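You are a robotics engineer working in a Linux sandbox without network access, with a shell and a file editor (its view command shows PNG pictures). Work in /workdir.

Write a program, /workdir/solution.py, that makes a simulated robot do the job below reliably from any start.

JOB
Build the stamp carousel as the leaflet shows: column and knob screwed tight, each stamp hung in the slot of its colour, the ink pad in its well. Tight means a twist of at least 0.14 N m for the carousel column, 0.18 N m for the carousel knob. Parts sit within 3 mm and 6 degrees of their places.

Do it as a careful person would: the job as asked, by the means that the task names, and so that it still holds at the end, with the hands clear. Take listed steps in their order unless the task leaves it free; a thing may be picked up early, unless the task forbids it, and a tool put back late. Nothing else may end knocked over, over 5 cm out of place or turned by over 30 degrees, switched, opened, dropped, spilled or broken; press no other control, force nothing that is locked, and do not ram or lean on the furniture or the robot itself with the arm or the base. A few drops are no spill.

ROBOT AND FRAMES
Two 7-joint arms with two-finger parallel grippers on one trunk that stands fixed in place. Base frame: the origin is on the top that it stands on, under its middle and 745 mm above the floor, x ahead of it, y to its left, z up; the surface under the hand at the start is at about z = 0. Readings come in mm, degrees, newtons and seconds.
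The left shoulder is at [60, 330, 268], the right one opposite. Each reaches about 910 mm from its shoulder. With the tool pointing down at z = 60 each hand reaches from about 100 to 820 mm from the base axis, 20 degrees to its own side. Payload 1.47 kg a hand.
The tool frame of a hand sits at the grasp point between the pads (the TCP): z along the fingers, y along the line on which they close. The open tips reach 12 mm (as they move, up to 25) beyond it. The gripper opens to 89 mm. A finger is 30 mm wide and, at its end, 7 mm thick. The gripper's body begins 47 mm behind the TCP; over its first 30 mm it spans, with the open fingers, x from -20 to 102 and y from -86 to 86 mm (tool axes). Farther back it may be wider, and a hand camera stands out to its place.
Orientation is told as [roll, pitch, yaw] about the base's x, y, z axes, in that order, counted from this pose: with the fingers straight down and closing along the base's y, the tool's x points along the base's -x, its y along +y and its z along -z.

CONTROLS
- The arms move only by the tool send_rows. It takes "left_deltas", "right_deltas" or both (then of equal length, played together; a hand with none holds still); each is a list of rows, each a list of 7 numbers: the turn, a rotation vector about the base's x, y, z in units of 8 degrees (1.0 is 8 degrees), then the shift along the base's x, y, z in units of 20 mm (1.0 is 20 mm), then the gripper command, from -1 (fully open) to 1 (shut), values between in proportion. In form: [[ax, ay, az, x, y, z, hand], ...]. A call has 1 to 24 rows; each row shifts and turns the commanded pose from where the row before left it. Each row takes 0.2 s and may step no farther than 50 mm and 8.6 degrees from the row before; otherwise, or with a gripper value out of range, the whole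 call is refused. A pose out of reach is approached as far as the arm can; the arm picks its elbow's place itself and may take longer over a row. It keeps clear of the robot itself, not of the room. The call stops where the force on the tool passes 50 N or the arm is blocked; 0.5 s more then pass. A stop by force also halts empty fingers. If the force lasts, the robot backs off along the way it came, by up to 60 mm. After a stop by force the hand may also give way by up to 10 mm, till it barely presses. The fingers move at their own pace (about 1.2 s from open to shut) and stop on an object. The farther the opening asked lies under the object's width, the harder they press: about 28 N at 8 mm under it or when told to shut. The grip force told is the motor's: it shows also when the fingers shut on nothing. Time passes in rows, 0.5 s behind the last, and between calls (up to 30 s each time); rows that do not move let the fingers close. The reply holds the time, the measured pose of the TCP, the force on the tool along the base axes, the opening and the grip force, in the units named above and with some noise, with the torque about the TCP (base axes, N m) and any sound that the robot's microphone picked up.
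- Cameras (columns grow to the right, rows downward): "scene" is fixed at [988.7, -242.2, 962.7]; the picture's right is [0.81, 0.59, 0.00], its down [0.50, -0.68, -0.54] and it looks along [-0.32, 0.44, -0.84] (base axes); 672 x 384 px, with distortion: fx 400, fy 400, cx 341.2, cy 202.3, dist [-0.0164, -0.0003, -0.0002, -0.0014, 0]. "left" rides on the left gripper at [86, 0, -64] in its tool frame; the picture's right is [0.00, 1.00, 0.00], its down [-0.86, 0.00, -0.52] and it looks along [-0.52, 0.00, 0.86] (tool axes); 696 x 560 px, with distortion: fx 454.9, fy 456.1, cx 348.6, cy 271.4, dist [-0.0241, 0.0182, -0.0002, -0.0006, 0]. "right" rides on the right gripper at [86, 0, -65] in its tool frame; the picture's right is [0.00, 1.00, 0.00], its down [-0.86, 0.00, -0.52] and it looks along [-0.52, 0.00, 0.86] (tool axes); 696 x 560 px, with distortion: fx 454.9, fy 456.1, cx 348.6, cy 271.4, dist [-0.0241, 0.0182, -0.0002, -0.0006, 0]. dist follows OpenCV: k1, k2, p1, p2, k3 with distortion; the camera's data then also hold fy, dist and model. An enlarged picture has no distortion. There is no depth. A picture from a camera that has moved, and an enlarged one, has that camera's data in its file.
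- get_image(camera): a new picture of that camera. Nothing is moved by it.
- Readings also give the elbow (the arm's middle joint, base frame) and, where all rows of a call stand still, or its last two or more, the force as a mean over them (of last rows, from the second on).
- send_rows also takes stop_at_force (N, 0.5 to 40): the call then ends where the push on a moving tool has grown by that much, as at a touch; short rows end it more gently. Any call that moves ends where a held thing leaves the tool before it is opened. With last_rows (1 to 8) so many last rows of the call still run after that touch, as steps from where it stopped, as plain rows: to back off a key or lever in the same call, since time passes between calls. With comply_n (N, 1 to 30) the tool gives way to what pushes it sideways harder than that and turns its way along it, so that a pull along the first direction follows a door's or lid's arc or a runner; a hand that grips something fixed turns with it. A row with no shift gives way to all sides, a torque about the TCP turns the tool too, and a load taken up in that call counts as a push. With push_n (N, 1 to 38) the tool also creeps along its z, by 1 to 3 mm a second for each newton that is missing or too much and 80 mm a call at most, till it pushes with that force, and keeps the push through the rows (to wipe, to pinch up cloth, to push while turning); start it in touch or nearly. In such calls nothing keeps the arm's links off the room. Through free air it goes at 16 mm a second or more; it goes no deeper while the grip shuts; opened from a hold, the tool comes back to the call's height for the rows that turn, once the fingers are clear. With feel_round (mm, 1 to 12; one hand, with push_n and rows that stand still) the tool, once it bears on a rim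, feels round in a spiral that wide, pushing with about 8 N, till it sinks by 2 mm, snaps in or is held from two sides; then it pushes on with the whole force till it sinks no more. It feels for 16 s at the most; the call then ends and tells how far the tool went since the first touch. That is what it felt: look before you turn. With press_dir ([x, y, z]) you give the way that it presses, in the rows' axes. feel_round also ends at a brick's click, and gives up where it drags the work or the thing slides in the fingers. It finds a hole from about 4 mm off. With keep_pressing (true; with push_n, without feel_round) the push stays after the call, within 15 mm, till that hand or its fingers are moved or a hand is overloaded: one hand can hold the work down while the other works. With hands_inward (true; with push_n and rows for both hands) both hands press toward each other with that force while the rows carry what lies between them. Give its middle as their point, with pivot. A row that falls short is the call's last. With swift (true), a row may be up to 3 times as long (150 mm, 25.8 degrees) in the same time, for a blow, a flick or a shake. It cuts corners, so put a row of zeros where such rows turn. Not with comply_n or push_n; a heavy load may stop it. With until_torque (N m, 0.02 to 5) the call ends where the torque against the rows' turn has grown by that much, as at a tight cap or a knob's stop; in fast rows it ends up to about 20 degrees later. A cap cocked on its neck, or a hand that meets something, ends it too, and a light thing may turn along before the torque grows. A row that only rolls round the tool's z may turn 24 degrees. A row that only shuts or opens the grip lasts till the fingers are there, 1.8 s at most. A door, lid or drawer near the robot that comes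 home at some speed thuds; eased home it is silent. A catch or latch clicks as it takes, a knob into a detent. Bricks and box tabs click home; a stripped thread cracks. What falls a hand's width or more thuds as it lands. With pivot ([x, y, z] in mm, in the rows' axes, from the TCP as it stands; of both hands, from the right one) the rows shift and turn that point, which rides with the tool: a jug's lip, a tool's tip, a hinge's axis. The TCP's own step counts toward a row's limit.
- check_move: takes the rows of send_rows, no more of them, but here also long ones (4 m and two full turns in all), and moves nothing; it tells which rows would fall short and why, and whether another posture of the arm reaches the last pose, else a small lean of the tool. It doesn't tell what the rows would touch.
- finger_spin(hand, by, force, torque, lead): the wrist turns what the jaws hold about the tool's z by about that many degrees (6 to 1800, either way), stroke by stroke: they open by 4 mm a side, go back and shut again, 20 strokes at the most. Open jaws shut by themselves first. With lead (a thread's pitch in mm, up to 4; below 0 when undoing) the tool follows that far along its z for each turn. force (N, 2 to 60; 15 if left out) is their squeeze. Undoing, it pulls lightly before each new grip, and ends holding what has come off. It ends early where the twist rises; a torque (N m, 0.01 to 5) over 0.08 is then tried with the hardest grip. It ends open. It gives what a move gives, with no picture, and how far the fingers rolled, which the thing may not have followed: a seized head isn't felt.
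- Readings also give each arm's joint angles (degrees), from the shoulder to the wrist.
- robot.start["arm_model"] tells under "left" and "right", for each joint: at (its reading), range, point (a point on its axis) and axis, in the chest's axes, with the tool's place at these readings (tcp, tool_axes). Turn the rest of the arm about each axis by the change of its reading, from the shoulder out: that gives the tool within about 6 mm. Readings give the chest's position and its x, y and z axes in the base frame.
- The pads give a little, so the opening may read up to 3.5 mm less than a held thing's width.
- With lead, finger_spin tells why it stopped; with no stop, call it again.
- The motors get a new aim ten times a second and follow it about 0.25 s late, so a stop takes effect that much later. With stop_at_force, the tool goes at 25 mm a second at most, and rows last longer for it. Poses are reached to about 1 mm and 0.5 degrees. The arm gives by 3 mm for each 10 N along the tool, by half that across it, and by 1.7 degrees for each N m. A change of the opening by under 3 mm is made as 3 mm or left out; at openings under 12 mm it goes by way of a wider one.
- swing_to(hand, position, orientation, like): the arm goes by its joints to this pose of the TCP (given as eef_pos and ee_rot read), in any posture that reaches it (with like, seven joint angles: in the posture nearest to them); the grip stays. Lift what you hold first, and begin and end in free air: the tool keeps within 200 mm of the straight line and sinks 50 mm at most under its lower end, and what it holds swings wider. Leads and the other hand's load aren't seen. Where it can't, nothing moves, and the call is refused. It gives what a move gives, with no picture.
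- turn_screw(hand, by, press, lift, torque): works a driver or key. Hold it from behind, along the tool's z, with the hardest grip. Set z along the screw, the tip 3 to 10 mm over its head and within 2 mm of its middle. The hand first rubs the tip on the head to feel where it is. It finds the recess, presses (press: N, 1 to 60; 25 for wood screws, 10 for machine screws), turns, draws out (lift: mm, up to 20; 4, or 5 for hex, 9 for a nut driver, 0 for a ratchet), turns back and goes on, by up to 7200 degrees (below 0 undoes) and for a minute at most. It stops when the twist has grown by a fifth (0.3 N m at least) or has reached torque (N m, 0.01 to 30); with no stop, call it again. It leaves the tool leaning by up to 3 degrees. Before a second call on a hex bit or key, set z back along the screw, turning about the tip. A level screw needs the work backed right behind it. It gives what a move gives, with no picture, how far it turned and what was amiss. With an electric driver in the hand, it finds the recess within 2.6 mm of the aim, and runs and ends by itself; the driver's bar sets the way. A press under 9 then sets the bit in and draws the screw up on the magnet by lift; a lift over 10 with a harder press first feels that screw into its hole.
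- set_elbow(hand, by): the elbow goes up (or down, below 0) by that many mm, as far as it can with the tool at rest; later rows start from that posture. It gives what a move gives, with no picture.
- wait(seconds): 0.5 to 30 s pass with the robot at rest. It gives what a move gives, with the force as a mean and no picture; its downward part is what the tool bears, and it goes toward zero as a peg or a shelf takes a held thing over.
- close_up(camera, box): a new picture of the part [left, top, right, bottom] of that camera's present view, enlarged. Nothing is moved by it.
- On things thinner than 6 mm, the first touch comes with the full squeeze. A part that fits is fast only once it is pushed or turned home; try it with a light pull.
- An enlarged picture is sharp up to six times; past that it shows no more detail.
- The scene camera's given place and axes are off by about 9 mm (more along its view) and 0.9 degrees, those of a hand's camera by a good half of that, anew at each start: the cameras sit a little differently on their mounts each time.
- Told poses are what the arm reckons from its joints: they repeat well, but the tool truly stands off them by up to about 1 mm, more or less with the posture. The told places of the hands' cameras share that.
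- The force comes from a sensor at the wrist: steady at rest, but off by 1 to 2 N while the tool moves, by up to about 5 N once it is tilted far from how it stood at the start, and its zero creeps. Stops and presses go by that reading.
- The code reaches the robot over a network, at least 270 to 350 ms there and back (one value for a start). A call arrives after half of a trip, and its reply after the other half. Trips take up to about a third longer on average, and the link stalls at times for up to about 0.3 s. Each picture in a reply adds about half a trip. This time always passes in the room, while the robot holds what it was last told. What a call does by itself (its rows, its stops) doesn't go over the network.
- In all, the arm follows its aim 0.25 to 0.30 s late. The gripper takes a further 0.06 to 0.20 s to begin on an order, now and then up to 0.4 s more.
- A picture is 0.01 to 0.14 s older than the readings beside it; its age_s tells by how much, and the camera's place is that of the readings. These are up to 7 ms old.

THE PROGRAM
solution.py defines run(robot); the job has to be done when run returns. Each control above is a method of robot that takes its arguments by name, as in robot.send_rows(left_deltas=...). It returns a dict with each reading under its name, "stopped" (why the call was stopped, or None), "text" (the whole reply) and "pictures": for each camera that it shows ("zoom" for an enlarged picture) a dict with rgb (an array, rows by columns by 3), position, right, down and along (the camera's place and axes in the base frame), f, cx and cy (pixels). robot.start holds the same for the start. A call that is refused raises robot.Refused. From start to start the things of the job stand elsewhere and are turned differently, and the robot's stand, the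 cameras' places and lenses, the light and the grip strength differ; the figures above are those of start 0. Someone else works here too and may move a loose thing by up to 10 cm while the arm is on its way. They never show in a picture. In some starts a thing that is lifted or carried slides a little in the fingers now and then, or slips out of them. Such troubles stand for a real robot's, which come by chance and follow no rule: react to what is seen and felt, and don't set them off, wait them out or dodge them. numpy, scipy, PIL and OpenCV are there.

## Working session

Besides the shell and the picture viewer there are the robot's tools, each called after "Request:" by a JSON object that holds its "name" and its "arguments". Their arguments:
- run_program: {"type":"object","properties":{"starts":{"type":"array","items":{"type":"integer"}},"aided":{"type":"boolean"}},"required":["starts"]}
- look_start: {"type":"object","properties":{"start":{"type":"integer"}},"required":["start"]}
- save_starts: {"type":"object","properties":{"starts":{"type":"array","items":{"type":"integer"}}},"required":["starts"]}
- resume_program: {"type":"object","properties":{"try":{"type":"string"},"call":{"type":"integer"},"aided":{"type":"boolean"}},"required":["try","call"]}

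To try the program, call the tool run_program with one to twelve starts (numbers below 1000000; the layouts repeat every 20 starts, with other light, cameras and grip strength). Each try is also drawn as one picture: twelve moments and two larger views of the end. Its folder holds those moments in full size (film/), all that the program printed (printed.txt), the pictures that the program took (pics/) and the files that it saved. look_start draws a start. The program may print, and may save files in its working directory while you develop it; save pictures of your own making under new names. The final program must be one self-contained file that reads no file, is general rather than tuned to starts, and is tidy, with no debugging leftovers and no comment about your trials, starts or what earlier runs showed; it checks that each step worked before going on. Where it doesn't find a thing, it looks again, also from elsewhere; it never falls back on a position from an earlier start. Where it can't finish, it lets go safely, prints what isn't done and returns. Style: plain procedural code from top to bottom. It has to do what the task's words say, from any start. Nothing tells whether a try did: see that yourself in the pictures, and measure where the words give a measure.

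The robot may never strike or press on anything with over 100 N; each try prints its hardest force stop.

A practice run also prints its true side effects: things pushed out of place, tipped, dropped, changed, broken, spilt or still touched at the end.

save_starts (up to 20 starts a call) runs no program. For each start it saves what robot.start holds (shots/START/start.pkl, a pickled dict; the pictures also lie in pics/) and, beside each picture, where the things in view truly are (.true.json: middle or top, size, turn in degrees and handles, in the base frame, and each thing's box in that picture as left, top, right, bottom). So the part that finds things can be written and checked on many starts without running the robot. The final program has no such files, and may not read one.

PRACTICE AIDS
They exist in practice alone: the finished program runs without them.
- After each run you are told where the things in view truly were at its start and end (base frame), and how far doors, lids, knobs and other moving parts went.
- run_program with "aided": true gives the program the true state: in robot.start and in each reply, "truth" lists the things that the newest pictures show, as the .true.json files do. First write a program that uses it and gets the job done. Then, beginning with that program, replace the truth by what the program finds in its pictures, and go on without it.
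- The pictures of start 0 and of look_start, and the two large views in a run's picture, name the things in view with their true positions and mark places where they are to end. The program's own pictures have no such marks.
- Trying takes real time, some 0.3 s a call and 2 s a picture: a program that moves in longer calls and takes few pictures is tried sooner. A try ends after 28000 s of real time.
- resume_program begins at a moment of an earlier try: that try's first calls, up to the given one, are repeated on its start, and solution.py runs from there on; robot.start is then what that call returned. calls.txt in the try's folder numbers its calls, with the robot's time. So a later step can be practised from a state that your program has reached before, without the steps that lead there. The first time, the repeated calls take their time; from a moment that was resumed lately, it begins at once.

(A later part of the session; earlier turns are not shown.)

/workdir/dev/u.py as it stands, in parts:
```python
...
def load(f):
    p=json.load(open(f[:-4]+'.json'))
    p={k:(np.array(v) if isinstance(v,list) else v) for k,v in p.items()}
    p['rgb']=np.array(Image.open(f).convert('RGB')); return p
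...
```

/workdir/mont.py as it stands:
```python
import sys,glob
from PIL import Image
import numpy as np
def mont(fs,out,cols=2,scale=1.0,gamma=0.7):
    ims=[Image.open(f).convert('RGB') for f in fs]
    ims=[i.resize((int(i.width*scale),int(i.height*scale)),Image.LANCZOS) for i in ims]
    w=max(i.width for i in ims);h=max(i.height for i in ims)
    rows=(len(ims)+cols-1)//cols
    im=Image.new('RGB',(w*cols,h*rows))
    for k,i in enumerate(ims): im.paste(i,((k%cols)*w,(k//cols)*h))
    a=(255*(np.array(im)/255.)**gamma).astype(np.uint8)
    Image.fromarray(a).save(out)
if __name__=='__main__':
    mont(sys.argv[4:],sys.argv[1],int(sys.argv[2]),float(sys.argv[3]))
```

```bash
cd /workdir && cat dev/p2.py && cat dev/p9.py && cat dev/wrap.py && cat build.sh
```

```text
# ---------------------------------------------------------------- pictures

CAMERA_ON_TOOL = np.array([86.0, 0.0, -64.0])
WOOD = np.array([150.0, 120.0, 80.0])  # pictures are balanced so that the table shows this colour


def make_view(hand, picture):
    """A picture without distortion, with what is needed to project into it."""
    lens = np.array([[picture["f"], 0.0, picture["cx"]],
                     [0.0, picture.get("fy", picture["f"]), picture["cy"]], [0.0, 0.0, 1.0]])
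    rgb = picture["rgb"].astype(np.float32)
    if picture.get("dist") is not None:
        maps = cv2.initUndistortRectifyMap(lens, np.array(picture["dist"], float), None, lens,
                                           rgb.shape[1::-1], cv2.CV_32FC1)
        rgb = cv2.remap(rgb, *maps, cv2.INTER_LINEAR, borderMode=cv2.BORDER_REPLICATE)
        state["lens"] = lens, rgb.shape[1::-1]
    if hand not in state["gain"]:
        state["gain"][hand] = white_balance(rgb)
    return {"hand": hand, "rgb": rgb * state["gain"][hand], "lens": lens,
            "place": np.array(picture["position"], float),
            "axes": np.array([picture["right"], picture["down"], picture["along"]], float),
            "tool": tool_pose(hand), "opening": float(reading(hand, "opening"))}


def white_balance(rgb):
    """The gains that give the wood, which fills most of the picture, its usual colour."""
    pixels = cv2.blur(rgb[:rgb.shape[0] * 3 // 5], (5, 5))[::4, ::4].reshape(-1, 3) + 1.0
    pixels = pixels[pixels.sum(1) > np.percentile(pixels.sum(1), 55)]
    return (WOOD / np.median(pixels, axis=0)).astype(np.float32)


def camera_of(view):
    """The camera's place and axes, corrected for how it sits on its mount."""
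    offset, twist = np.split(state["mount"][view["hand"]], 2)
    return view["place"] + offset @ view["axes"], turn(twist).T @ view["axes"]


def project(view, points):
    place, axes = camera_of(view)
    seen = (points - place) @ axes.T @ view["lens"].T
    return seen[..., :2] / np.maximum(seen[..., 2:], 1.0)


def sight_line(view, pixel):
    place, axes = camera_of(view)
    return place, unit(np.linalg.solve(view["lens"], [*pixel, 1.0]) @ axes)


def point_at_height(view, pixel, height):
    place, direction = sight_line(view, pixel)
    return place + direction * (height - place[2]) / min(direction[2], -0.05)


def pixel_size(view, point):
    place, axes = camera_of(view)
    return max((point - place) @ axes[2], 20.0) / view["lens"][0, 0]


def in_picture(view, pixels, margin=3.0):
    return ((pixels >= margin) & (pixels < np.array(view["rgb"].shape[1::-1]) - 1 - margin)).all(-1)


def look(hand, point=None, half=None):
    """Takes a picture with the hand's camera, enlarged round a point if one is given."""
    if point is not None:
        pos, rot = tool_pose(hand)
        lens, size = state["lens"]
        now = {"hand": hand, "lens": lens, "place": pos + rot @ CAMERA_ON_TOOL,
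               "axes": np.array([[0, 1, 0], [-0.8556, 0, -0.5176], [-0.5176, 0, 0.8556]]) @ rot.T}
        radius = np.clip(half / pixel_size(now, point), 47.0, None)
        if radius < 0.45 * size[1]:
            middle = np.clip(project(now, point), radius, np.array(size) - radius)
            box = [int(v) for v in (*(middle - radius), *(middle + radius))]
            return make_view(hand, order("close_up", camera=hand, box=box)["pictures"]["zoom"])
    return make_view(hand, order("get_image", camera=hand)["pictures"][hand])


# ---------------------------------------------------------------- the parts' edges

def rectangle(middle, half):
    return middle + half * np.array([[-1, -1], [1, -1], [1, 1], [-1, 1]])


def polygon_edges(corners, height, spacing, eye=None):
    """Points and directions along a level polygon; with an eye, only on its sides that face away."""
    points, directions = [np.zeros((0, 3))], [np.zeros((0, 3))]
    for a, b in zip(corners, np.roll(corners, -1, axis=0)):
        side = flat(b - a)
        if eye is None or np.cross(side, flat(eye[:2] - a))[2] > 0:
            count = max(2, int(np.linalg.norm(side) / spacing))
            points.append([*a, height] + np.linspace(0, 1, count + 2)[1:-1, None] * side)
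            directions.append(np.tile(unit(side), (count, 1)))
    return np.vstack(points), np.vstack(directions)


def tube_edges(tubes, eye, spacing):
    """Points and directions along the rims and the side outlines of stacked tubes."""
    points, directions = [], []
    rims = {(z, r) for low, high, inner, outer in tubes for z in (low, high) for r in (inner, outer)}
    for height, radius in sorted(rims):
        if radius > 0:
            angles = np.linspace(0, 2 * np.pi, max(16, int(6.3 * radius / spacing)), endpoint=False)
            x, y = np.cos(angles), np.sin(angles)
            points.append(np.c_[radius * x, radius * y, np.full(len(x), height)])
            directions.append(np.c_[-y, x, 0 * x])
    steep = np.hypot(*eye[:2]) / np.linalg.norm(eye)
    for low, high, _, radius in tubes:
        heights = np.linspace(low, high, max(2, int(steep * (high - low) / spacing)) + 2)[1:-1]
        spread = np.degrees(np.arccos(min(radius / (np.hypot(*eye[:2]) + 1e-6), 1.0)))
        for side in (-spread, spread):
            points.append(radius * heading(bearing(eye) + side) + heights[:, None] * UP)
            directions.append(np.tile(UP, (len(heights), 1)))
    return np.vstack(points), np.vstack(directions)


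def wheel_patch(slot):
    corners = np.array([[19.8, -6.7], [44.4, -15.3], [44.4, 15.3], [19.8, 6.7]])
    return corners @ turn(UP * 45.0 * slot)[:2, :2].T


def hidden_by(thing, points, eye):
    """Which points a round thing hides from the eye."""
    start = (points - thing["pos"]) @ thing["rot"]
    ray = unit(eye - points) @ thing["rot"]
    hidden = np.zeros(len(points), bool)
    reach = np.r_[np.arange(0.5, 6.0, 0.7), np.arange(6.0, 110.0, 2.0)]
    samples = start[:, None] + ray[:, None] * reach[:, None]
    radius, height = np.hypot(samples[..., 0], samples[..., 1]), samples[..., 2]
    for low, high, inner, outer in TUBES.get(thing["kind"], []):
        hidden |= ((height > low + 0.03) & (height < high - 0.03)
                   & (radius >= inner * 1.003) & (radius < outer - 0.03)).any(1)
    return hidden


def hidden_by_fingers(view, points):
    pos, rot = view["tool"]
    ends = (points - pos) @ rot
    samples = ends[:, None] + (CAMERA_ON_TOOL - ends)[:, None] * np.linspace(0, 1, 70)[:, None]
    return ((np.abs(samples[..., 0]) < 17.0) & (samples[..., 2] < tip_length(view["opening"]) + 1.5)
            & (np.abs(np.abs(samples[..., 1]) - view["opening"] / 2 - 20.0) < 20.0)).any(1)


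def visible_edges(thing, view, spacing, blockers=()):
    """Points on the thing's edges that the view should show, and their directions."""
    place = camera_of(view)[0]
    eye = (place - thing["pos"]) @ thing["rot"]
    if thing["kind"] == "base":
        edges = [polygon_edges(rectangle(0, BASE_HALF), BASE_TOP, 4 * spacing, eye),
                 polygon_edges(rectangle(WELL, WELL_HALF), BASE_TOP, 4 * spacing)]
    elif thing["kind"] == "pad":
        edges = [polygon_edges(rectangle(0, LABEL_HALF), PAD_TOP, 2 * spacing)]
    else:
        edges = [tube_edges(TUBES[thing["kind"]], eye, spacing)]
    if thing["kind"] == "wheel":
        edges += [polygon_edges(wheel_patch(slot), PLATE_TOP, 3 * spacing) for slot in range(8)]
    points, directions = (np.vstack(part) @ thing["rot"].T for part in zip(*edges))
    points += thing["pos"]
    hidden = hidden_by_fingers(view, points) | ~in_picture(view, project(view, points))
    for blocker in (thing, *blockers):
        hidden |= hidden_by(blocker, points, place)
    return points[~hidden], directions[~hidden]


def edge_normals(view, points, directions):
    pixels = project(view, points)
    along = unit(project(view, points + 0.1 * directions) - pixels)
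    return pixels, along[:, ::-1] * [-1.0, 1.0]


# ---------------------------------------------------------------- fitting a model to pictures

def nearest_edges(view, pixels, normals, reach):
    """How far along its normal each pixel has an edge (pixels), and how clear that is (0 to 1)."""
    step = 0.5 if reach <= 5 else 1.0 if reach <= 14 else 2.0
    if step not in view:
        view[step] = cv2.GaussianBlur(view["rgb"], (0, 0), 0.4 + step)
    offsets = step * np.arange(-int(reach / step) - 3, int(reach / step) + 4)
    profile = 0.0
    for side in (-3 * step, 0.0, 3 * step):
        grid = (pixels + side * normals[:, ::-1] * [1, -1])[:, None] + offsets[:, None] * normals[:, None]
        profile = profile + cv2.remap(view[step], grid.astype(np.float32), None, cv2.INTER_LINEAR,
                                      borderMode=cv2.BORDER_REPLICATE) / 3.0
    slope = np.linalg.norm(profile[:, 4:] - profile[:, :-4], axis=2)
    slope /= 0.5 + profile[:, 2:-2].mean(2) / 200.0
    offsets = offsets[2:-2]
    left, middle, right = slope[:, :-2], slope[:, 1:-1], slope[:, 2:]
    merit = np.sqrt(middle) * ((middle >= left) & (middle > right))
    best = np.argmax(merit * np.exp(-(offsets[1:-1] / reach) ** 2), axis=1)
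    a, b, c, merit = (v[np.arange(len(best)), best] for v in (left, middle, right, merit))
    fine = np.clip(0.5 * (a - c) / np.minimum(a - 2 * b + c, -1e-6), -0.5, 0.5)
    return offsets[1:-1][best] + fine * step, np.clip((merit ** 2 - 4.0) / 12.0, 0.0, 1.0)


def fit(thing, views, reaches, pos_spread, rot_spread, frame=np.eye(3), blockers=(), calibrate=None):
    """Moves the model onto the edges in the views; returns it with the share of edges that match.

    The edges are sought ever nearer (reaches, mm). The spreads tell how far the thing may lie
    from the given pose, along the axes of frame. With calibrate, that hand's camera is fitted too.
    """
    first, thing = thing, dict(thing)
    spread = np.r_[np.ones(3) * pos_spread, np.ones(3) * rot_spread, 6.0, 6.0, 12.0, 0.7, 0.7, 0.7]
    free = 12 if calibrate else 6
    for reach in np.repeat(reaches, 2):
        rows, misses, weights, matched = [], [], [], [np.zeros(0)]
        for view in views:
            size = pixel_size(view, thing["pos"])
            points, directions = visible_edges(thing, view, 1.3, blockers)
            if len(points) < 5:
                continue
            pixels, normals = edge_normals(view, points, directions)
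            span = max(reach / size, 1.5)
            miss, clear = nearest_edges(view, pixels, normals, span)
            place, axes = camera_of(view)
            seen = (points - place) @ axes.T
            pull = np.c_[normals, -(normals * seen[:, :2]).sum(1) / seen[:, 2]]
            pull *= view["lens"][0, 0] / seen[:, 2:]
            own = float(view["hand"] == calibrate)
            rows.append(np.c_[pull @ axes @ frame,
                              np.radians(np.cross(points - thing["pos"], pull @ axes)) @ frame,
                              -own * pull, -own * np.radians(np.cross(seen, pull))][:, :free])
            misses.append(miss)
            weights.append(clear / (1.0 + (miss / (0.4 * span)) ** 2) / (1.0 + 0.3 * span) ** 2)
            matched.append((clear > 0.2) & (np.abs(miss) < max(1.0, 0.5 / size)))
        if not rows:
            return thing, 0.0
        rows, misses, weights = np.vstack(rows), np.concatenate(misses), np.concatenate(weights)
        away = np.r_[(thing["pos"] - first["pos"]) @ frame, turn_vector(thing["rot"] @ first["rot"].T) @ frame,
                     state["mount"].get(calibrate, np.zeros(6))][:free]
        prior = 1.0 / spread[:free] ** 2
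        change = np.linalg.solve(rows.T * weights @ rows + np.diag(prior), rows.T * weights @ misses - prior * away)
        thing["pos"] = thing["pos"] + frame @ change[:3]
        thing["rot"] = turn(frame @ change[3:6]) @ thing["rot"]
        if calibrate:
            state["mount"][calibrate] = state["mount"][calibrate] + change[6:]
    return thing, float(np.concatenate(matched).mean())


def begin(robot):
    things.clear()
    state.update(robot=robot, readings=robot.start, jaws={"left": -1.0, "right": -1.0}, gain={},
                 mount={"left": np.zeros(6), "right": np.zeros(6)})


def run(robot):
    begin(robot)

# ---- development wrapper
import time as _time, pickle as _pickle, traceback as _tb, base64 as _b64
_out = [None]
def _fmt(a):
    if isinstance(a, (float, np.floating)): return '%.2f' % a
    if isinstance(a, np.ndarray): return '[' + ' '.join('%.1f' % x for x in a.ravel()) + ']'
    if isinstance(a, (list, tuple)): return '[' + ' '.join(_fmt(x) for x in a) + ']'
    if isinstance(a, dict) and 'kind' in a: return '<%s %s %s ax%s yaw%.1f>' % (a['kind'], a.get('colour') or '', _fmt(a['pos']), np.round(a['rot'][:, 2], 3), bearing(a['rot'][:, 0]))
    return str(a)
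def note(*a):
    s = '%d %.0fs ' % (state.get('ncall', 0), state['readings']['time'] if 'readings' in state else 0) + ' '.join(_fmt(x) for x in a)
    if _out[0]: _out[0].write(s + '\n')
    elif state.get('verbose'): print(s)
_order = order
_SKIP = ('robot', 'readings', 'log', 'snaps', 'truth')
def restore():
    a, b = _pickle.loads(_b64.b64decode(SNAP)); state.update(a); things.clear(); things.update(b)
def order(name, **k):
    state['snaps'].setdefault(state['ncall'], _pickle.dumps(({a: b for a, b in state.items() if a not in _SKIP}, things)))
    r = _order(name, **k); state['ncall'] = state.get('ncall', 0) + 1
    rd = state['readings']
    state['log'].append((name, k, {a: b for a, b in rd.items() if a not in ('pictures', 'truth')}, r.get('truth'),
                         {c: {a: b for a, b in p.items() if a != 'rgb'} for c, p in r.get('pictures', {}).items()}))
    if r.get('truth'): state['truth'].update({t['name']: t for t in r['truth']})
    ex = [l for l in r['text'].split('\n') if not l.startswith(('left_', 'right_', 'chest', 'time', 'left joints', 'right joints', 'taken', 'stops so', 'hardest')) and 'times; it has' not in l]
    if ex: note('   >>', name, ' | '.join(ex)[:600])
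    return r
def truth(n): return next(t for k, t in state['truth'].items() if n in k)
_run = run
def run(robot):
    _out[0] = open('out.txt', 'w', buffering=1); t = _time.time(); c = _time.process_time()
    state['log'] = []; state['ncall'] = 0; state['snaps'] = {}; state['truth'] = {x['name']: x for x in robot.start.get('truth') or []}
    try:
        if 'main' in globals(): begin(robot); main()
        else: _run(robot)
    except Exception:
        note('CRASH', _tb.format_exc()); print(_tb.format_exc()[-300:])
    note('real', _time.time() - t, 'cpu', _time.process_time() - c)
    state['snaps'].setdefault(state['ncall'], _pickle.dumps(({a: b for a, b in state.items() if a not in _SKIP}, things)))
    _pickle.dump({'snaps': state['snaps'], 'log': state['log'], 'mount': state.get('mount'), 'gain': state.get('gain'), 'things': things}, open('log.pkl', 'wb'))
#!/bin/bash
cd /workdir
if [ "$1" = final ]; then cat dev/p[1-9].py | grep -v '#DBG' > solution.py
else cat dev/p[1-9].py $1 dev/wrap.py > solution.py; fi
cat dev/p[1-9].py dev/wrap.py > dev/lib.py
python3 -c "import ast;ast.parse(open('/workdir/solution.py').read())"
```

```bash
cd /workdir && cat dev/x0.py && cat dev/off.py && cat snap.py
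```

```text
L,Rr='left','right'
def viewpose(point,yaw,height,side=0.0,slant=0.4):
    R=tool_rot(yaw); return np.array(point)+R@[-86+(height+64)*slant,side,-height],R
def tthing(n,kind):
    t=truth(n); R=turn(UP*t['yaw'])
    return new_thing(kind,np.array(t['centre'])-UP*t['size'][2]/2,R)
def tshow(*names):
    for n in names:
        t=truth(n); note('TRUTH',n,t['centre'],'yaw',t['yaw'],'tilt',t['tilt'],t['foot_top_z'])
def fz(h=L): return (reading(h,'wrist_force'),reading(h,'moment'),tool_pose(h)[0],float(reading(h,'opening')))
def yaw_for(h,p,off=-180): return bearing(np.array(p)-SHOULDER[h])+off
def calib():
    for h in (L,Rr):
        p,R=tool_pose(h); move(h,[p[0],p[1],max(p[2],320)],R)
    move(Rr,np.array([430,-420,300.]),tool_rot(-200))
    b=tthing('carousel base','base'); V=[]
    for k in range(4):
        move(L,*viewpose(b['pos']+UP*18,yaw_for(L,b['pos'],-40-93*k),(270,190)[k%2],(60,60,-60,-60)[k]))
        if k==0: raise_elbow(L)
        V.append(look(L))
    things['base'],m=fit(b,V,(20,12,8,4,2,1),(20,20,0.01),(0.01,0.01,5),calibrate=L); note('base',things['base'],m,state['mount'][L])
def stud(): b=things['base']; return b['pos']+b['rot']@[*STUD,BASE_TOP]
def in_hand(h,th):
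    p,R=tool_pose(h); return dict(th,pos=R.T@(th['pos']-p),rot=R.T@th['rot'])
def in_room(h,held):
    p,R=tool_pose(h); return dict(held,pos=p+R@held['pos'],rot=R@held['rot'])
def pick(h,n,kind,grip_h,width,yaw,half,see=True,dz=50):
    th=tthing(n,kind); R=tool_rot(yaw); g=on_axis(th,grip_h)
    p0=tool_pose(h)[0]; state['jaws'][h]=max(-1,1-2*(width+24)/89)
    move(h,g+UP*dz,R,via=[[p0[0],p0[1],max(p0[2],210)],[g[0],g[1],210]]); stand_still(h,2)
    if see:
        th,m=fit(th,[look(h,on_axis(th,grip_h-20),half)],(3,2,1,.5),(3,3,.7),(.3,.3,3)); note('seen',th,m); g=on_axis(th,grip_h)
    move(h,g,R,step=12); note('open',set_jaws(h,0),fz(h)); held=in_hand(h,th)
    shift(h,UP*30,10); stand_still(h,2)
    if see:
        th=in_room(h,held); f,m=fit(th,[look(h,on_axis(th,grip_h-25),half)],(2,1,.5),(2,1,.7),(1,2,3),frame=tool_pose(h)[1]); h2=in_hand(h,f)
        note('held',held,'->',h2,m); held=h2
    return held
def over(h,held,point,yaw,top=210):
    R=tool_rot(yaw); p0=tool_pose(h)[0]; g=point-R@held['pos']
    move(h,g,R,via=[[p0[0],p0[1],max(top,p0[2])],[g[0],g[1],max(top,g[2])]],step=30); stand_still(h,2)
def gh(tipz,width): return tipz+tip_length(width)
def bottom(held,h=L): return in_room(h,held)['pos']
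def slide_on(held,name,entry,seat,yaw,axis):
    over(L,held,np.array([*axis[:2],entry+22]),yaw,185)
    col=new_thing('column',axis,np.eye(3)); th=in_room(L,held); v=look(L,np.array([*axis[:2],entry]),34)
    f,m=fit(col,[v],(2,1,.5),(2,2,.3),(.1,.1,3),blockers=[th]); g,m2=fit(th,[v],(2,1,.5),(2,1,.5),(1,2,3),frame=tool_pose(L)[1])
    note('col',f,m,'part',g,m2,'was',th)
    if name!='wheel' and m>.4: shift(L,flat(f['pos']-g['pos'])-UP*3,5)
    for k in range(3):
        r=shift(L,-UP*(bottom(held)[2]-seat+1.5),2.5,stop_at_force=4); note(name,'down',bottom(held),fz()); look(L,bottom(held),34); tshow(name)
        if bottom(held)[2]<seat+1.5: break
        r=stand_still(L,4,push_n=8,feel_round=3); note(name,'feel',bottom(held),fz())
def release(h,width):
    set_jaws(h,width+14); shift(h,UP*(190-tool_pose(h)[0][2]),15)
"""Offline helpers: replay pictures of a run into views."""
import sys, pickle, glob, os, json, numpy as np, cv2
sys.path.insert(0, '/workdir/dev')
import lib
from lib import *
from PIL import Image
def load_run(d, only=None):
    L = pickle.load(open(d + '/log.pkl', 'rb'))
    state.update(gain={}, mount={'left': np.zeros(6), 'right': np.zeros(6)}, jaws={'left': -1, 'right': -1}, truth={}, log=[])
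    views = []; T = {}
    files = [f for f in sorted(glob.glob(d + '/pics/*.png'), key=lambda f: int(os.path.basename(f).split('_')[0])) if not os.path.basename(f).startswith('000')]
    for i, (name, k, rd, tr, pics) in enumerate(L['log']):
        if tr: 
            for t in tr: T.setdefault(t['name'], t)
        if name in ('get_image', 'close_up'):
            for c, p in pics.items():
                f = files.pop(0); assert f.endswith(c + '.png'), (f, c)
                if only is not None and (i + 1) not in only and k['camera'] in state['gain']: continue
                state['readings'] = rd
                v = make_view(k['camera'], dict(p, rgb=np.array(Image.open(f).convert('RGB'))))
                v['n'] = i + 1; v['zoom'] = c == 'zoom'; v['truth'] = {t['name']: t for t in tr or []}
                views.append(v)
    return L, views, T
KIND = {'carousel base': 'base', 'column': 'column', 'ring': 'ring', 'wheel': 'wheel', 'sleeve': 'sleeve', 'dish': 'dish', 'knob': 'knob', 'office': 'stamp', 'pad tin': 'pad'}
def short(name):
    k = next(v for a, v in KIND.items() if a in name)
    return name.split()[0] if k == 'stamp' else k
def true_thing(t):
    k = next(v for a, v in KIND.items() if a in t['name'])
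    R = turn(UP * t['yaw'])
    if t['tilt'] > 150: R = turn([180, 0, 0])
    return new_thing(k, np.array(t['centre']) - R[:, 2] * t['size'][2] / 2, R, t['name'].split()[0] if k == 'stamp' else None)
def draw(view, ths, crop=None, scale=1.0, blockers=()):
    im = np.clip(view['rgb'], 0, 255).astype(np.uint8)
    im = (255 * (im / 255.) ** 0.8).astype(np.uint8)
    o = np.zeros(2)
    if crop is not None:
        c = project(view, crop[0]); r = crop[1] / pixel_size(view, crop[0]); scale = crop[2] / (2 * r); o = c - r
        M = np.array([[scale, 0, -o[0] * scale], [0, scale, -o[1] * scale]]); im = cv2.warpAffine(im, M, (crop[2], crop[2]), flags=cv2.INTER_CUBIC)
    elif scale != 1:
        M = np.array([[scale, 0, 0], [0, scale, 0.]]); im = cv2.warpAffine(im, M, (int(im.shape[1] * scale), int(im.shape[0] * scale)), flags=cv2.INTER_CUBIC)
    for th in ths:
        p, d = visible_edges(th, view, 1.5, blockers)
        for q in (project(view, p) - o) * scale:
            if 0 <= q[0] < im.shape[1] - 1 and 0 <= q[1] < im.shape[0] - 1: im[int(round(q[1])), int(round(q[0]))] = (0, 255, 255)
    return im
def sheet(ims, f, cols=4):
    h = max(i.shape[0] for i in ims); w = max(i.shape[1] for i in ims); rows = (len(ims) + cols - 1) // cols
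    S = np.zeros((rows * h, cols * w, 3), np.uint8)
    for k, i in enumerate(ims): S[k // cols * h:k // cols * h + i.shape[0], k % cols * w:k % cols * w + i.shape[1]] = i
    Image.fromarray(S).save(f)
F = lib._fmt
import sys,pickle,base64
L=pickle.load(open('/workdir/runs/%s/log.pkl'%sys.argv[1],'rb')); n=int(sys.argv[2])
if 'snaps' in L: b=L['snaps'][n]
else:
    import numpy as np
    b=pickle.dumps((dict(mount=L['mount'],gain=L['gain'],ncall=n,jaws={'left':1.0,'right':-1.0},lens=(np.array([[454.9,0,348.6],[0,456.1,271.4],[0,0,1]]),(696,560))),L['things']))
print('SNAP=%r'%base64.b64encode(b).decode())
```

```bash
cd /workdir && ls runs/008_start10/pics | head -80 && grep VIEW runs/008_start10/out.txt | head -60 && cat dev/e1.py | head -60; python3 - <<'E'
import pickle
L=pickle.load(open('dev/layouts.pkl','rb'))
print(type(L), list(L[0].keys()) if isinstance(L,(list,dict)) else '')
print(L[0]['column'])
E
```

```text
000_left.json
000_left.png
000_right.json
000_right.png
000_scene.json
000_scene.png
007_right.json
007_right.png
011_right.json
011_right.png
014_right.json
014_right.png
016_right.json
016_right.png
021_left.json
021_left.png
025_left.json
025_left.png
029_left.json
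029_left.png
032_left.json
032_left.png
036_left.json
036_left.png
040_left.json
040_left.png
043_left.json
043_left.png
046_left.json
046_left.png
050_left.json
050_left.png
053_left.json
053_left.png
056_zoom.json
056_zoom.png
060_zoom.json
060_zoom.png
063_zoom.json
063_zoom.png
068_zoom.json
068_zoom.png
072_zoom.json
072_zoom.png
077_zoom.json
077_zoom.png
082_zoom.json
082_zoom.png
087_zoom.json
087_zoom.png
092_zoom.json
092_zoom.png
097_zoom.json
097_zoom.png
102_zoom.json
102_zoom.png
107_zoom.json
107_zoom.png
112_zoom.json
112_zoom.png
114_zoom.json
114_zoom.png
117_zoom.json
117_zoom.png
120_zoom.json
120_zoom.png
122_zoom.json
122_zoom.png
125_zoom.json
125_zoom.png
127_zoom.json
127_zoom.png
132_zoom.json
132_zoom.png
136_zoom.json
136_zoom.png
139_zoom.json
139_zoom.png
45 82s VIEW column 0.50
48 87s VIEW column 0.50
50 92s VIEW ring 0.50
54 102s VIEW ring 0.50
57 110s VIEW wheel 0.50
61 121s VIEW wheel 0.50
65 131s VIEW sleeve 0.50
69 142s VIEW sleeve 0.50
73 152s VIEW dish 1.20
77 162s VIEW dish 1.20
81 172s VIEW knob 0.60
85 182s VIEW knob 0.60
89 194s VIEW pad tin 0.50
91 198s VIEW pad tin 0.50
93 201s VIEW yellow office stamp 0.50
96 206s VIEW yellow office stamp 0.50
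98 210s VIEW green office stamp 0.50
100 213s VIEW green office stamp 0.50
102 217s VIEW teal office stamp 0.60
106 227s VIEW teal office stamp 0.60
110 237s VIEW red office stamp 0.50
112 242s VIEW red office stamp 0.50
def main():
    h='right'
    b=np.array(truth('base')['centre'],float)
    for yaw in (0,-70,-140,-200):
        R=ori(yaw)
        goto(h,b*[1,1,0]+[0,0,260]+R[:,0]*60,R); p=pic(h); zoom(h,p,b,140)
    for name,half in (('column',75),('ring',35),('wheel',90),('sleeve',25),('dish',40),('knob',30)):
        c=np.array(truth(name)['centre'],float)
        for yaw in (-170,-80):
            R=ori(yaw)
            goto(h,c*[1,1,0]+[0,0,190 if name in('column','wheel') else 170]+R[:,0]*(110 if name=='column' else 60),R); p=pic(h); zoom(h,p,c,half)
    h='left'
    goto('right',[500,-200,300],ori(-60))
    for name,half in (('red',45),('purple',45),('ink',55)):
        c=np.array(truth(name)['centre'],float)
        for yaw in (0,-90):
            R=ori(yaw)
            goto(h,c*[1,1,0]+[0,0,150]+R[:,0]*90,R); p=pic(h); zoom(h,p,c,half)
    R=ori(-180)
    goto(h,[520,260,330],R); p=pic(h); zoom(h,p,[330,360,50],70)
    print(S['r']['text'])
<class 'dict'> ['base', 'ring', 'red', 'orange', 'yellow', 'green', 'teal', 'blue', 'purple', 'pink', 'wheel', 'sleeve', 'dish', 'pad', 'column', 'knob']
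{'name': 'carousel column', 'centre': [435.0, 20.0, 67.0], 'size': [22.0, 22.0, 119.0], 'yaw': 0.0, 'tilt': 0, 'foot_top_z': [8.0, 127.0]}
```

View /workdir/start0/pics/000_scene.png

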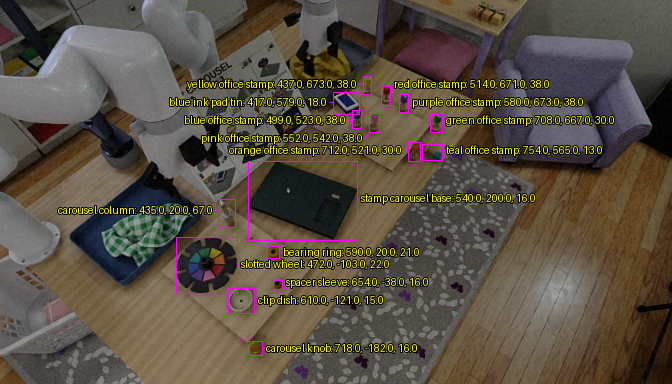

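```bash
cd /workdir && python3 mont.py v/a.png 3 0.7 runs/008_start10/pics/{007_right,021_left,025_left,046_left,050_left,053_left}.png && python3 - <<'E'
import pickle,numpy as np
L=pickle.load(open('dev/layouts.pkl','rb'))
for s in range(20):
    l=L[s]
    print(s,'base',l['base']['centre'][:2],l['base']['yaw'],' | '.join('%s %d,%d,%d t%d'%(k[:3],*l[k]['centre'],l[k]['tilt']) for k in ['column','ring','wheel','sleeve','dish','knob','pad']))
    print('      ',' | '.join('%s %d,%d,%d%s'%(k[:3],*l[k]['centre'],' t%d'%l[k]['tilt'] if l[k]['tilt']>2 else '') for k in ['red','orange','yellow','green','teal','blue','purple','pink']))
E
```

```text
0 base [540.0, 200.0] 14.0 col 435,20,67 t0 | rin 590,20,21 t0 | whe 472,-103,22 t0 | sle 654,-38,16 t0 | dis 610,-121,15 t0 | kno 718,-182,16 t0 | pad 417,579,18 t0
       red 514,671,38 | ora 712,521,30 | yel 437,673,38 | gre 708,667,30 | tea 754,565,13 t94 | blu 499,523,38 | pur 580,673,38 | pin 552,542,38
1 base [551.0, 239.0] -112.0 col 435,20,67 t0 | rin 590,20,21 t0 | whe 484,-109,22 t0 | sle 510,20,16 t0 | dis 657,-47,15 t0 | kno 715,-147,16 t0 | pad 426,652,18 t0
       red 647,710,30 | ora 580,534,38 | yel 546,467,38 | gre 648,546,38 | tea 442,528,38 | blu 558,732,13 t94 | pur 591,611,38 | pin 744,573,13 t94
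2 base [553.0, 268.0] 10.0 col 435,20,67 t0 | rin 590,20,21 t0 | whe 472,-103,22 t0 | sle 587,-223,8 t0 | dis 701,-114,13 t12 | kno 603,-101,24 t0 | pad 487,672,18 t0
       red 577,532,38 | ora 705,608,30 | yel 749,525,13 t94 | gre 437,592,38 | tea 451,466,38 | blu 584,483,38 | pur 603,726,13 t94 | pin 711,690,30
3 base [599.0, 270.0] -81.0 col 420,9,67 t0 | rin 574,25,21 t0 | whe 482,-195,22 t6 | sle 495,17,16 t0 | dis 671,-143,15 t0 | kno 678,-63,24 t0 | pad 413,587,18 t0
       red 564,706,30 | ora 629,722,13 t94 | yel 631,627,38 | gre 710,658,30 | tea 474,731,13 t94 | blu 521,493,38 | pur 487,595,38 | pin 628,513,38
4 base [595.0, 227.0] -93.0 col 435,20,67 t0 | rin 590,20,21 t0 | whe 491,-135,22 t0 | sle 426,-17,16 t0 | dis 651,-71,15 t0 | kno 684,-242,16 t180 | pad 408,549,18 t0
       red 537,714,30 | ora 421,469,38 | yel 674,649,38 | gre 484,486,38 | tea 584,556,38 | blu 745,481,13 t94 | pur 639,508,38 | pin 422,646,38
5 base [512.0, 271.0] -105.0 col 435,20,67 t0 | rin 590,20,21 t0 | whe 492,-186,22 t6 | sle 631,-43,16 t0 | dis 709,-149,12 t10 | kno 718,-59,16 t0 | pad 480,555,18 t0
       red 712,626,30 | ora 539,735,13 t94 | yel 744,570,13 t94 | gre 483,647,38 | tea 598,712,30 | blu 470,475,38 | pur 416,658,38 | pin 598,503,38
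6 base [555.0, 242.0] -87.0 col 435,20,67 t0 | rin 590,20,21 t0 | whe 472,-103,22 t0 | sle 634,9,16 t0 | dis 660,-129,15 t0 | kno 592,-59,24 t0 | pad 581,466,18 t0
       red 750,477,13 t94 | ora 696,712,30 | yel 530,712,30 | gre 711,660,30 | tea 505,608,38 | blu 439,532,38 | pur 681,554,38 | pin 556,644,38
7 base [536.0, 253.0] -132.0 col 435,20,67 t0 | rin 590,20,21 t0 | whe 503,-153,22 t0 | sle 710,-12,8 t0 | dis 644,-204,12 t10 | kno 632,-74,24 t0 | pad 445,484,18 t0
       red 714,686,30 | ora 710,520,30 | yel 424,545,38 | gre 509,638,38 | tea 628,581,38 | blu 407,626,38 | pur 678,594,38 | pin 602,665,38
8 base [615.0, 214.0] -15.0 col 435,20,67 t0 | rin 590,20,21 t0 | whe 475,-176,22 t0 | sle 638,-29,16 t0 | dis 629,-86,15 t0 | kno 686,-69,24 t0 | pad 718,633,14 t7
       red 512,626,38 | ora 626,599,38 | yel 427,490,38 | gre 636,536,38 | tea 412,543,38 | blu 520,544,38 | pur 733,504,13 t94 | pin 528,746,13 t94
9 base [563.0, 257.0] 77.0 col 435,20,67 t0 | rin 590,20,21 t0 | whe 475,-174,22 t0 | sle 557,-27,16 t0 | dis 713,-196,11 t9 | kno 619,-91,24 t0 | pad 506,698,15 t7
       red 531,561,38 | ora 492,617,38 | yel 405,645,38 | gre 639,528,38 | tea 694,715,30 | blu 713,605,30 | pur 456,510,38 | pin 393,487,38
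10 base [589.0, 253.0] 179.0 col 423,16,67 t0 | rin 578,23,21 t0 | whe 505,-132,22 t0 | sle 632,3,16 t0 | dis 707,-152,12 t10 | kno 668,-48,24 t0 | pad 507,686,16 t9
       red 582,581,38 | ora 490,508,38 | yel 362,543,30 t47 | gre 345,480,13 t94 | tea 749,553,13 t94 | blu 714,691,30 | pur 601,695,30 | pin 426,645,38
11 base [596.0, 206.0] -166.0 col 435,20,67 t0 | rin 590,20,21 t0 | whe 477,-181,22 t0 | sle 510,20,16 t0 | dis 638,-130,15 t0 | kno 676,-64,24 t0 | pad 669,705,14 t10
       red 576,503,38 | ora 749,573,13 t94 | yel 547,713,30 | gre 513,573,38 | tea 401,473,38 | blu 452,528,38 | pur 587,599,38 | pin 523,644,38
12 base [551.0, 267.0] -27.0 col 435,20,67 t0 | rin 590,20,21 t0 | whe 556,-195,21 t5 | sle 533,-16,16 t0 | dis 622,-53,15 t0 | kno 698,-146,16 t0 | pad 415,496,18 t0
       red 568,667,38 | ora 440,576,38 | yel 458,728,13 t94 | gre 516,648,38 | tea 494,552,38 | blu 664,658,38 | pur 636,574,38 | pin 708,519,30
13 base [575.0, 268.0] 91.0 col 435,20,67 t0 | rin 590,20,21 t0 | whe 488,-194,21 t6 | sle 609,-36,16 t0 | dis 630,-140,15 t0 | kno 747,-171,16 t180 | pad 424,482,18 t0
       red 579,662,38 | ora 559,491,38 | yel 632,474,38 | gre 599,579,38 | tea 670,529,38 | blu 451,660,38 | pur 362,627,30 t47 | pin 752,628,13 t94
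14 base [551.0, 262.0] 4.0 col 435,20,67 t0 | rin 590,20,21 t0 | whe 472,-103,22 t0 | sle 601,-222,8 t0 | dis 650,-115,15 t0 | kno 670,-47,24 t0 | pad 421,529,18 t0
       red 528,703,30 | ora 651,737,13 t94 | yel 469,660,38 | gre 567,516,38 | tea 572,628,38 | blu 705,546,30 | pur 649,622,38 | pin 598,692,30
15 base [617.0, 227.0] -112.0 col 435,20,67 t0 | rin 590,20,21 t0 | whe 489,-148,22 t0 | sle 482,-8,16 t0 | dis 635,-120,15 t0 | kno 714,-74,16 t0 | pad 408,580,18 t0
       red 711,617,30 | ora 700,695,30 | yel 512,663,38 | gre 666,468,38 | tea 500,568,38 | blu 585,557,38 | pur 712,560,30 | pin 416,649,38
16 base [569.0, 228.0] -156.0 col 435,20,67 t0 | rin 590,20,21 t0 | whe 472,-103,22 t0 | sle 475,15,16 t0 | dis 618,-201,12 t10 | kno 680,-57,24 t0 | pad 487,695,15 t7
       red 587,512,38 | ora 747,530,13 t94 | yel 642,627,38 | gre 737,465,13 t94 | tea 658,714,30 | blu 426,517,38 | pur 706,583,30 | pin 750,647,13 t94
17 base [588.0, 238.0] 31.0 col 435,20,67 t0 | rin 590,20,21 t0 | whe 472,-103,22 t0 | sle 573,-224,8 t0 | dis 666,-191,14 t14 | kno 636,-132,24 t0 | pad 410,543,18 t0
       red 708,677,30 | ora 633,601,38 | yel 508,643,38 | gre 745,568,13 t94 | tea 654,485,38 | blu 714,492,30 | pur 645,555,38 | pin 568,593,38
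18 base [558.0, 241.0] 158.0 col 435,20,67 t0 | rin 590,20,21 t0 | whe 480,-170,22 t0 | sle 548,17,16 t0 | dis 615,-113,15 t0 | kno 678,-46,24 t0 | pad 402,612,18 t0
       red 549,619,38 | ora 474,671,38 | yel 748,467,13 t94 | gre 559,492,38 | tea 643,544,38 | blu 451,490,38 | pur 711,613,30 | pin 563,692,30
19 base [559.0, 245.0] -142.0 col 435,20,67 t0 | rin 590,20,21 t0 | whe 481,-174,22 t0 | sle 510,20,16 t0 | dis 657,-111,15 t0 | kno 688,-47,24 t0 | pad 433,474,18 t0
       red 709,620,30 | ora 715,674,30 | yel 426,562,38 | gre 456,652,38 | tea 556,708,30 | blu 575,576,38 | pur 662,528,38 | pin 714,470,30
```

View /workdir/v/a.png

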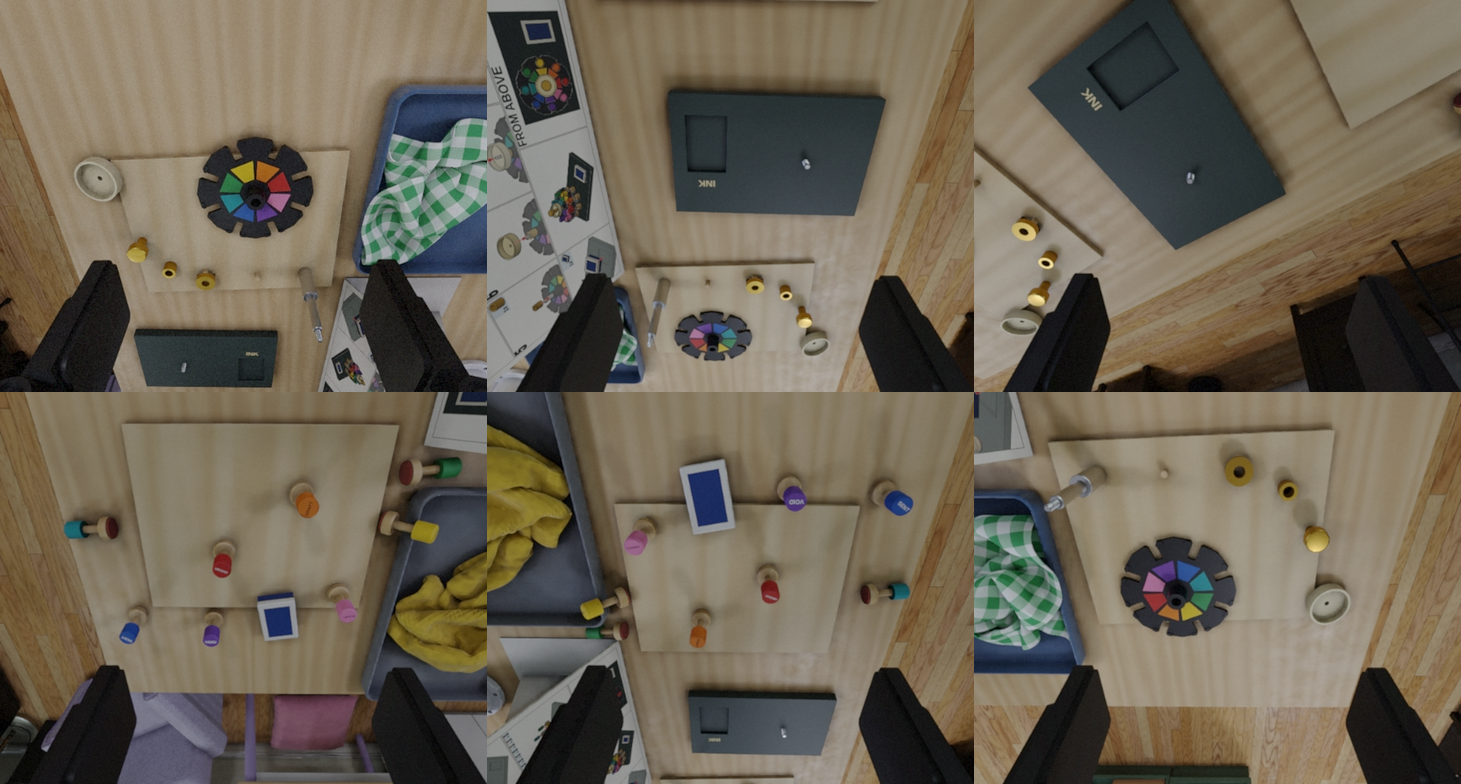

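```bash
cd /workdir && python3 - <<'E'
import pickle,numpy as np
s=pickle.load(open('shots/0/start.pkl','rb'))
for h in ('left','right'):
    m=s['arm_model'][h]
    print(h,[j['range'] for j in m['joints']] if 'joints' in m else m.keys())
print(s.keys())
print({k:(v if k!='rgb' else v.shape) for k,v in s['pictures']['left'].items()})
E
cat dev/e4.py | head -40; cat dev/e7.py | head -40; grep -h "22\b" dev/e*.py | grep -i "send\|turn" | head
```

```text
left dict_keys(['at', 'range', 'point', 'axis', 'slides', 'tcp', 'tool_axes'])
right dict_keys(['at', 'range', 'point', 'axis', 'slides', 'tcp', 'tool_axes'])
dict_keys(['stopped', 'text', 'time', 'left_eef_pos', 'left_ee_rot', 'left_wrist_force', 'left_moment', 'left_opening', 'left_grip_force', 'left_joint angles', 'left_elbow', 'right_eef_pos', 'right_ee_rot', 'right_wrist_force', 'right_moment', 'right_opening', 'right_grip_force', 'right_joint angles', 'right_elbow', 'chest position', 'chest axes', 'pictures', 'arm_model'])
{'position': array([352.9, 430.2, 347.4]), 'right': array([-6.0e-04,  1.0e+00,  2.2e-03]), 'down': array([ 8.549e-01, -6.000e-04,  5.187e-01]), 'along': array([ 0.5187,  0.0021, -0.8549]), 'f': 454.9, 'cx': 348.6, 'cy': 271.4, 'fy': 456.1, 'dist': array([-0.0241,  0.0182, -0.0002, -0.0006,  0.    ]), 'model': 'radial', 'age_s': 0.044, 'rgb': (560, 696, 3)}
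def rows(h,rr,**k):
    r=call('send_rows',**{h+'_deltas':[[float(x) for x in q]+[S['g'][h]] for q in rr]},**k); return r
def extra(r): return [l for l in r['text'].split('\n') if not l.startswith(('left_','right','chest','time','left j'))]
def main():
    h='left'
    goto(h,[560,250,200],ori(-90))
    for T in ([500,200,150],[560,260,160],[620,200,120],[560,250,200]):
        T=np.array(T,float); goto(h,T,ori(-90))
        for i in range(4):
            p,R=pose(h); e=T-p; w=Rot.from_matrix(ori(-90)@R.T).as_rotvec(degrees=True)
            r=rows(h,[[*(w/8),*(e/20)]]); print('  corr',np.round(pose(h)[0]-T,1),r['left_ee_rot'],r['time'])
    p0=pose(h)[0]
    for i in range(6): r=rows(h,[[0,0,0,0.2/20,0,0]]); print('  step',np.round(pose(h)[0]-p0,1))
    for i in range(6): r=rows(h,[[0,0,0,-0.2/20,0,0]]); print('  step',np.round(pose(h)[0]-p0,1))
    for i in range(6): r=rows(h,[[0,0,0,0,0,-0.25]]); print('  down',np.round(pose(h)[0]-p0,1),r['left_ee_rot'],r['left_wrist_force'])
    for i in range(3): r=call('wait',seconds=0.5); print('  wait',np.round(pose(h)[0]-p0,1),r['left_wrist_force'],r['left_moment'])
    goto(h,[600,420,120],ori(-90))
    for mm in (89,70,58,51,40,30,22,12,0):
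        grip(h,mm); pic(h)
        goto(h,[600,420,40],ori(-90))
        r=rows(h,[[0,0,0,0,0,-0.075]]*22,stop_at_force=3); print('touch',mm,r['left_eef_pos'],r['left_wrist_force'],r['time'],extra(r))
        goto(h,[600,420,120],ori(-90))
def main():
    move(Rr,np.array([430,-420,350.]),tool_rot(-200))
    p=state['robot'].start['pictures']['scene']; C=np.array(p['position']); A=np.array([p['right'],p['down'],p['along']])
    c=np.array([600,300,330.]); v=unit(c-C); z=unit(np.cross(v,UP)); z=z*np.sign(-z[1])
    z=unit(z*.8+.6*np.cross(v,z)*np.sign(-np.cross(v,z)[2]))
    move(L,np.array([520,400,350.]),tool_rot(-180)); raise_elbow(L)
    x=np.cross(v,z); x=x*np.sign(x[2])
    for k,(xx,ops) in enumerate(((x,(22,)),(-v,(22,36,72,89)))):
        R=np.c_[xx,np.cross(z,xx),z]; pos=c+z*80; note(z,posture(L,pos,R)); move(L,pos,R)
        for o in ops:
            set_jaws(L,o); q=(c-C)@A.T; u=np.array([p['cx'],p['cy']])+p['f']*q[:2]/q[2]
            order('close_up',camera='scene',box=[int(u[0]-90),int(u[1]-90),int(u[0]+90),int(u[1]+90)])
```

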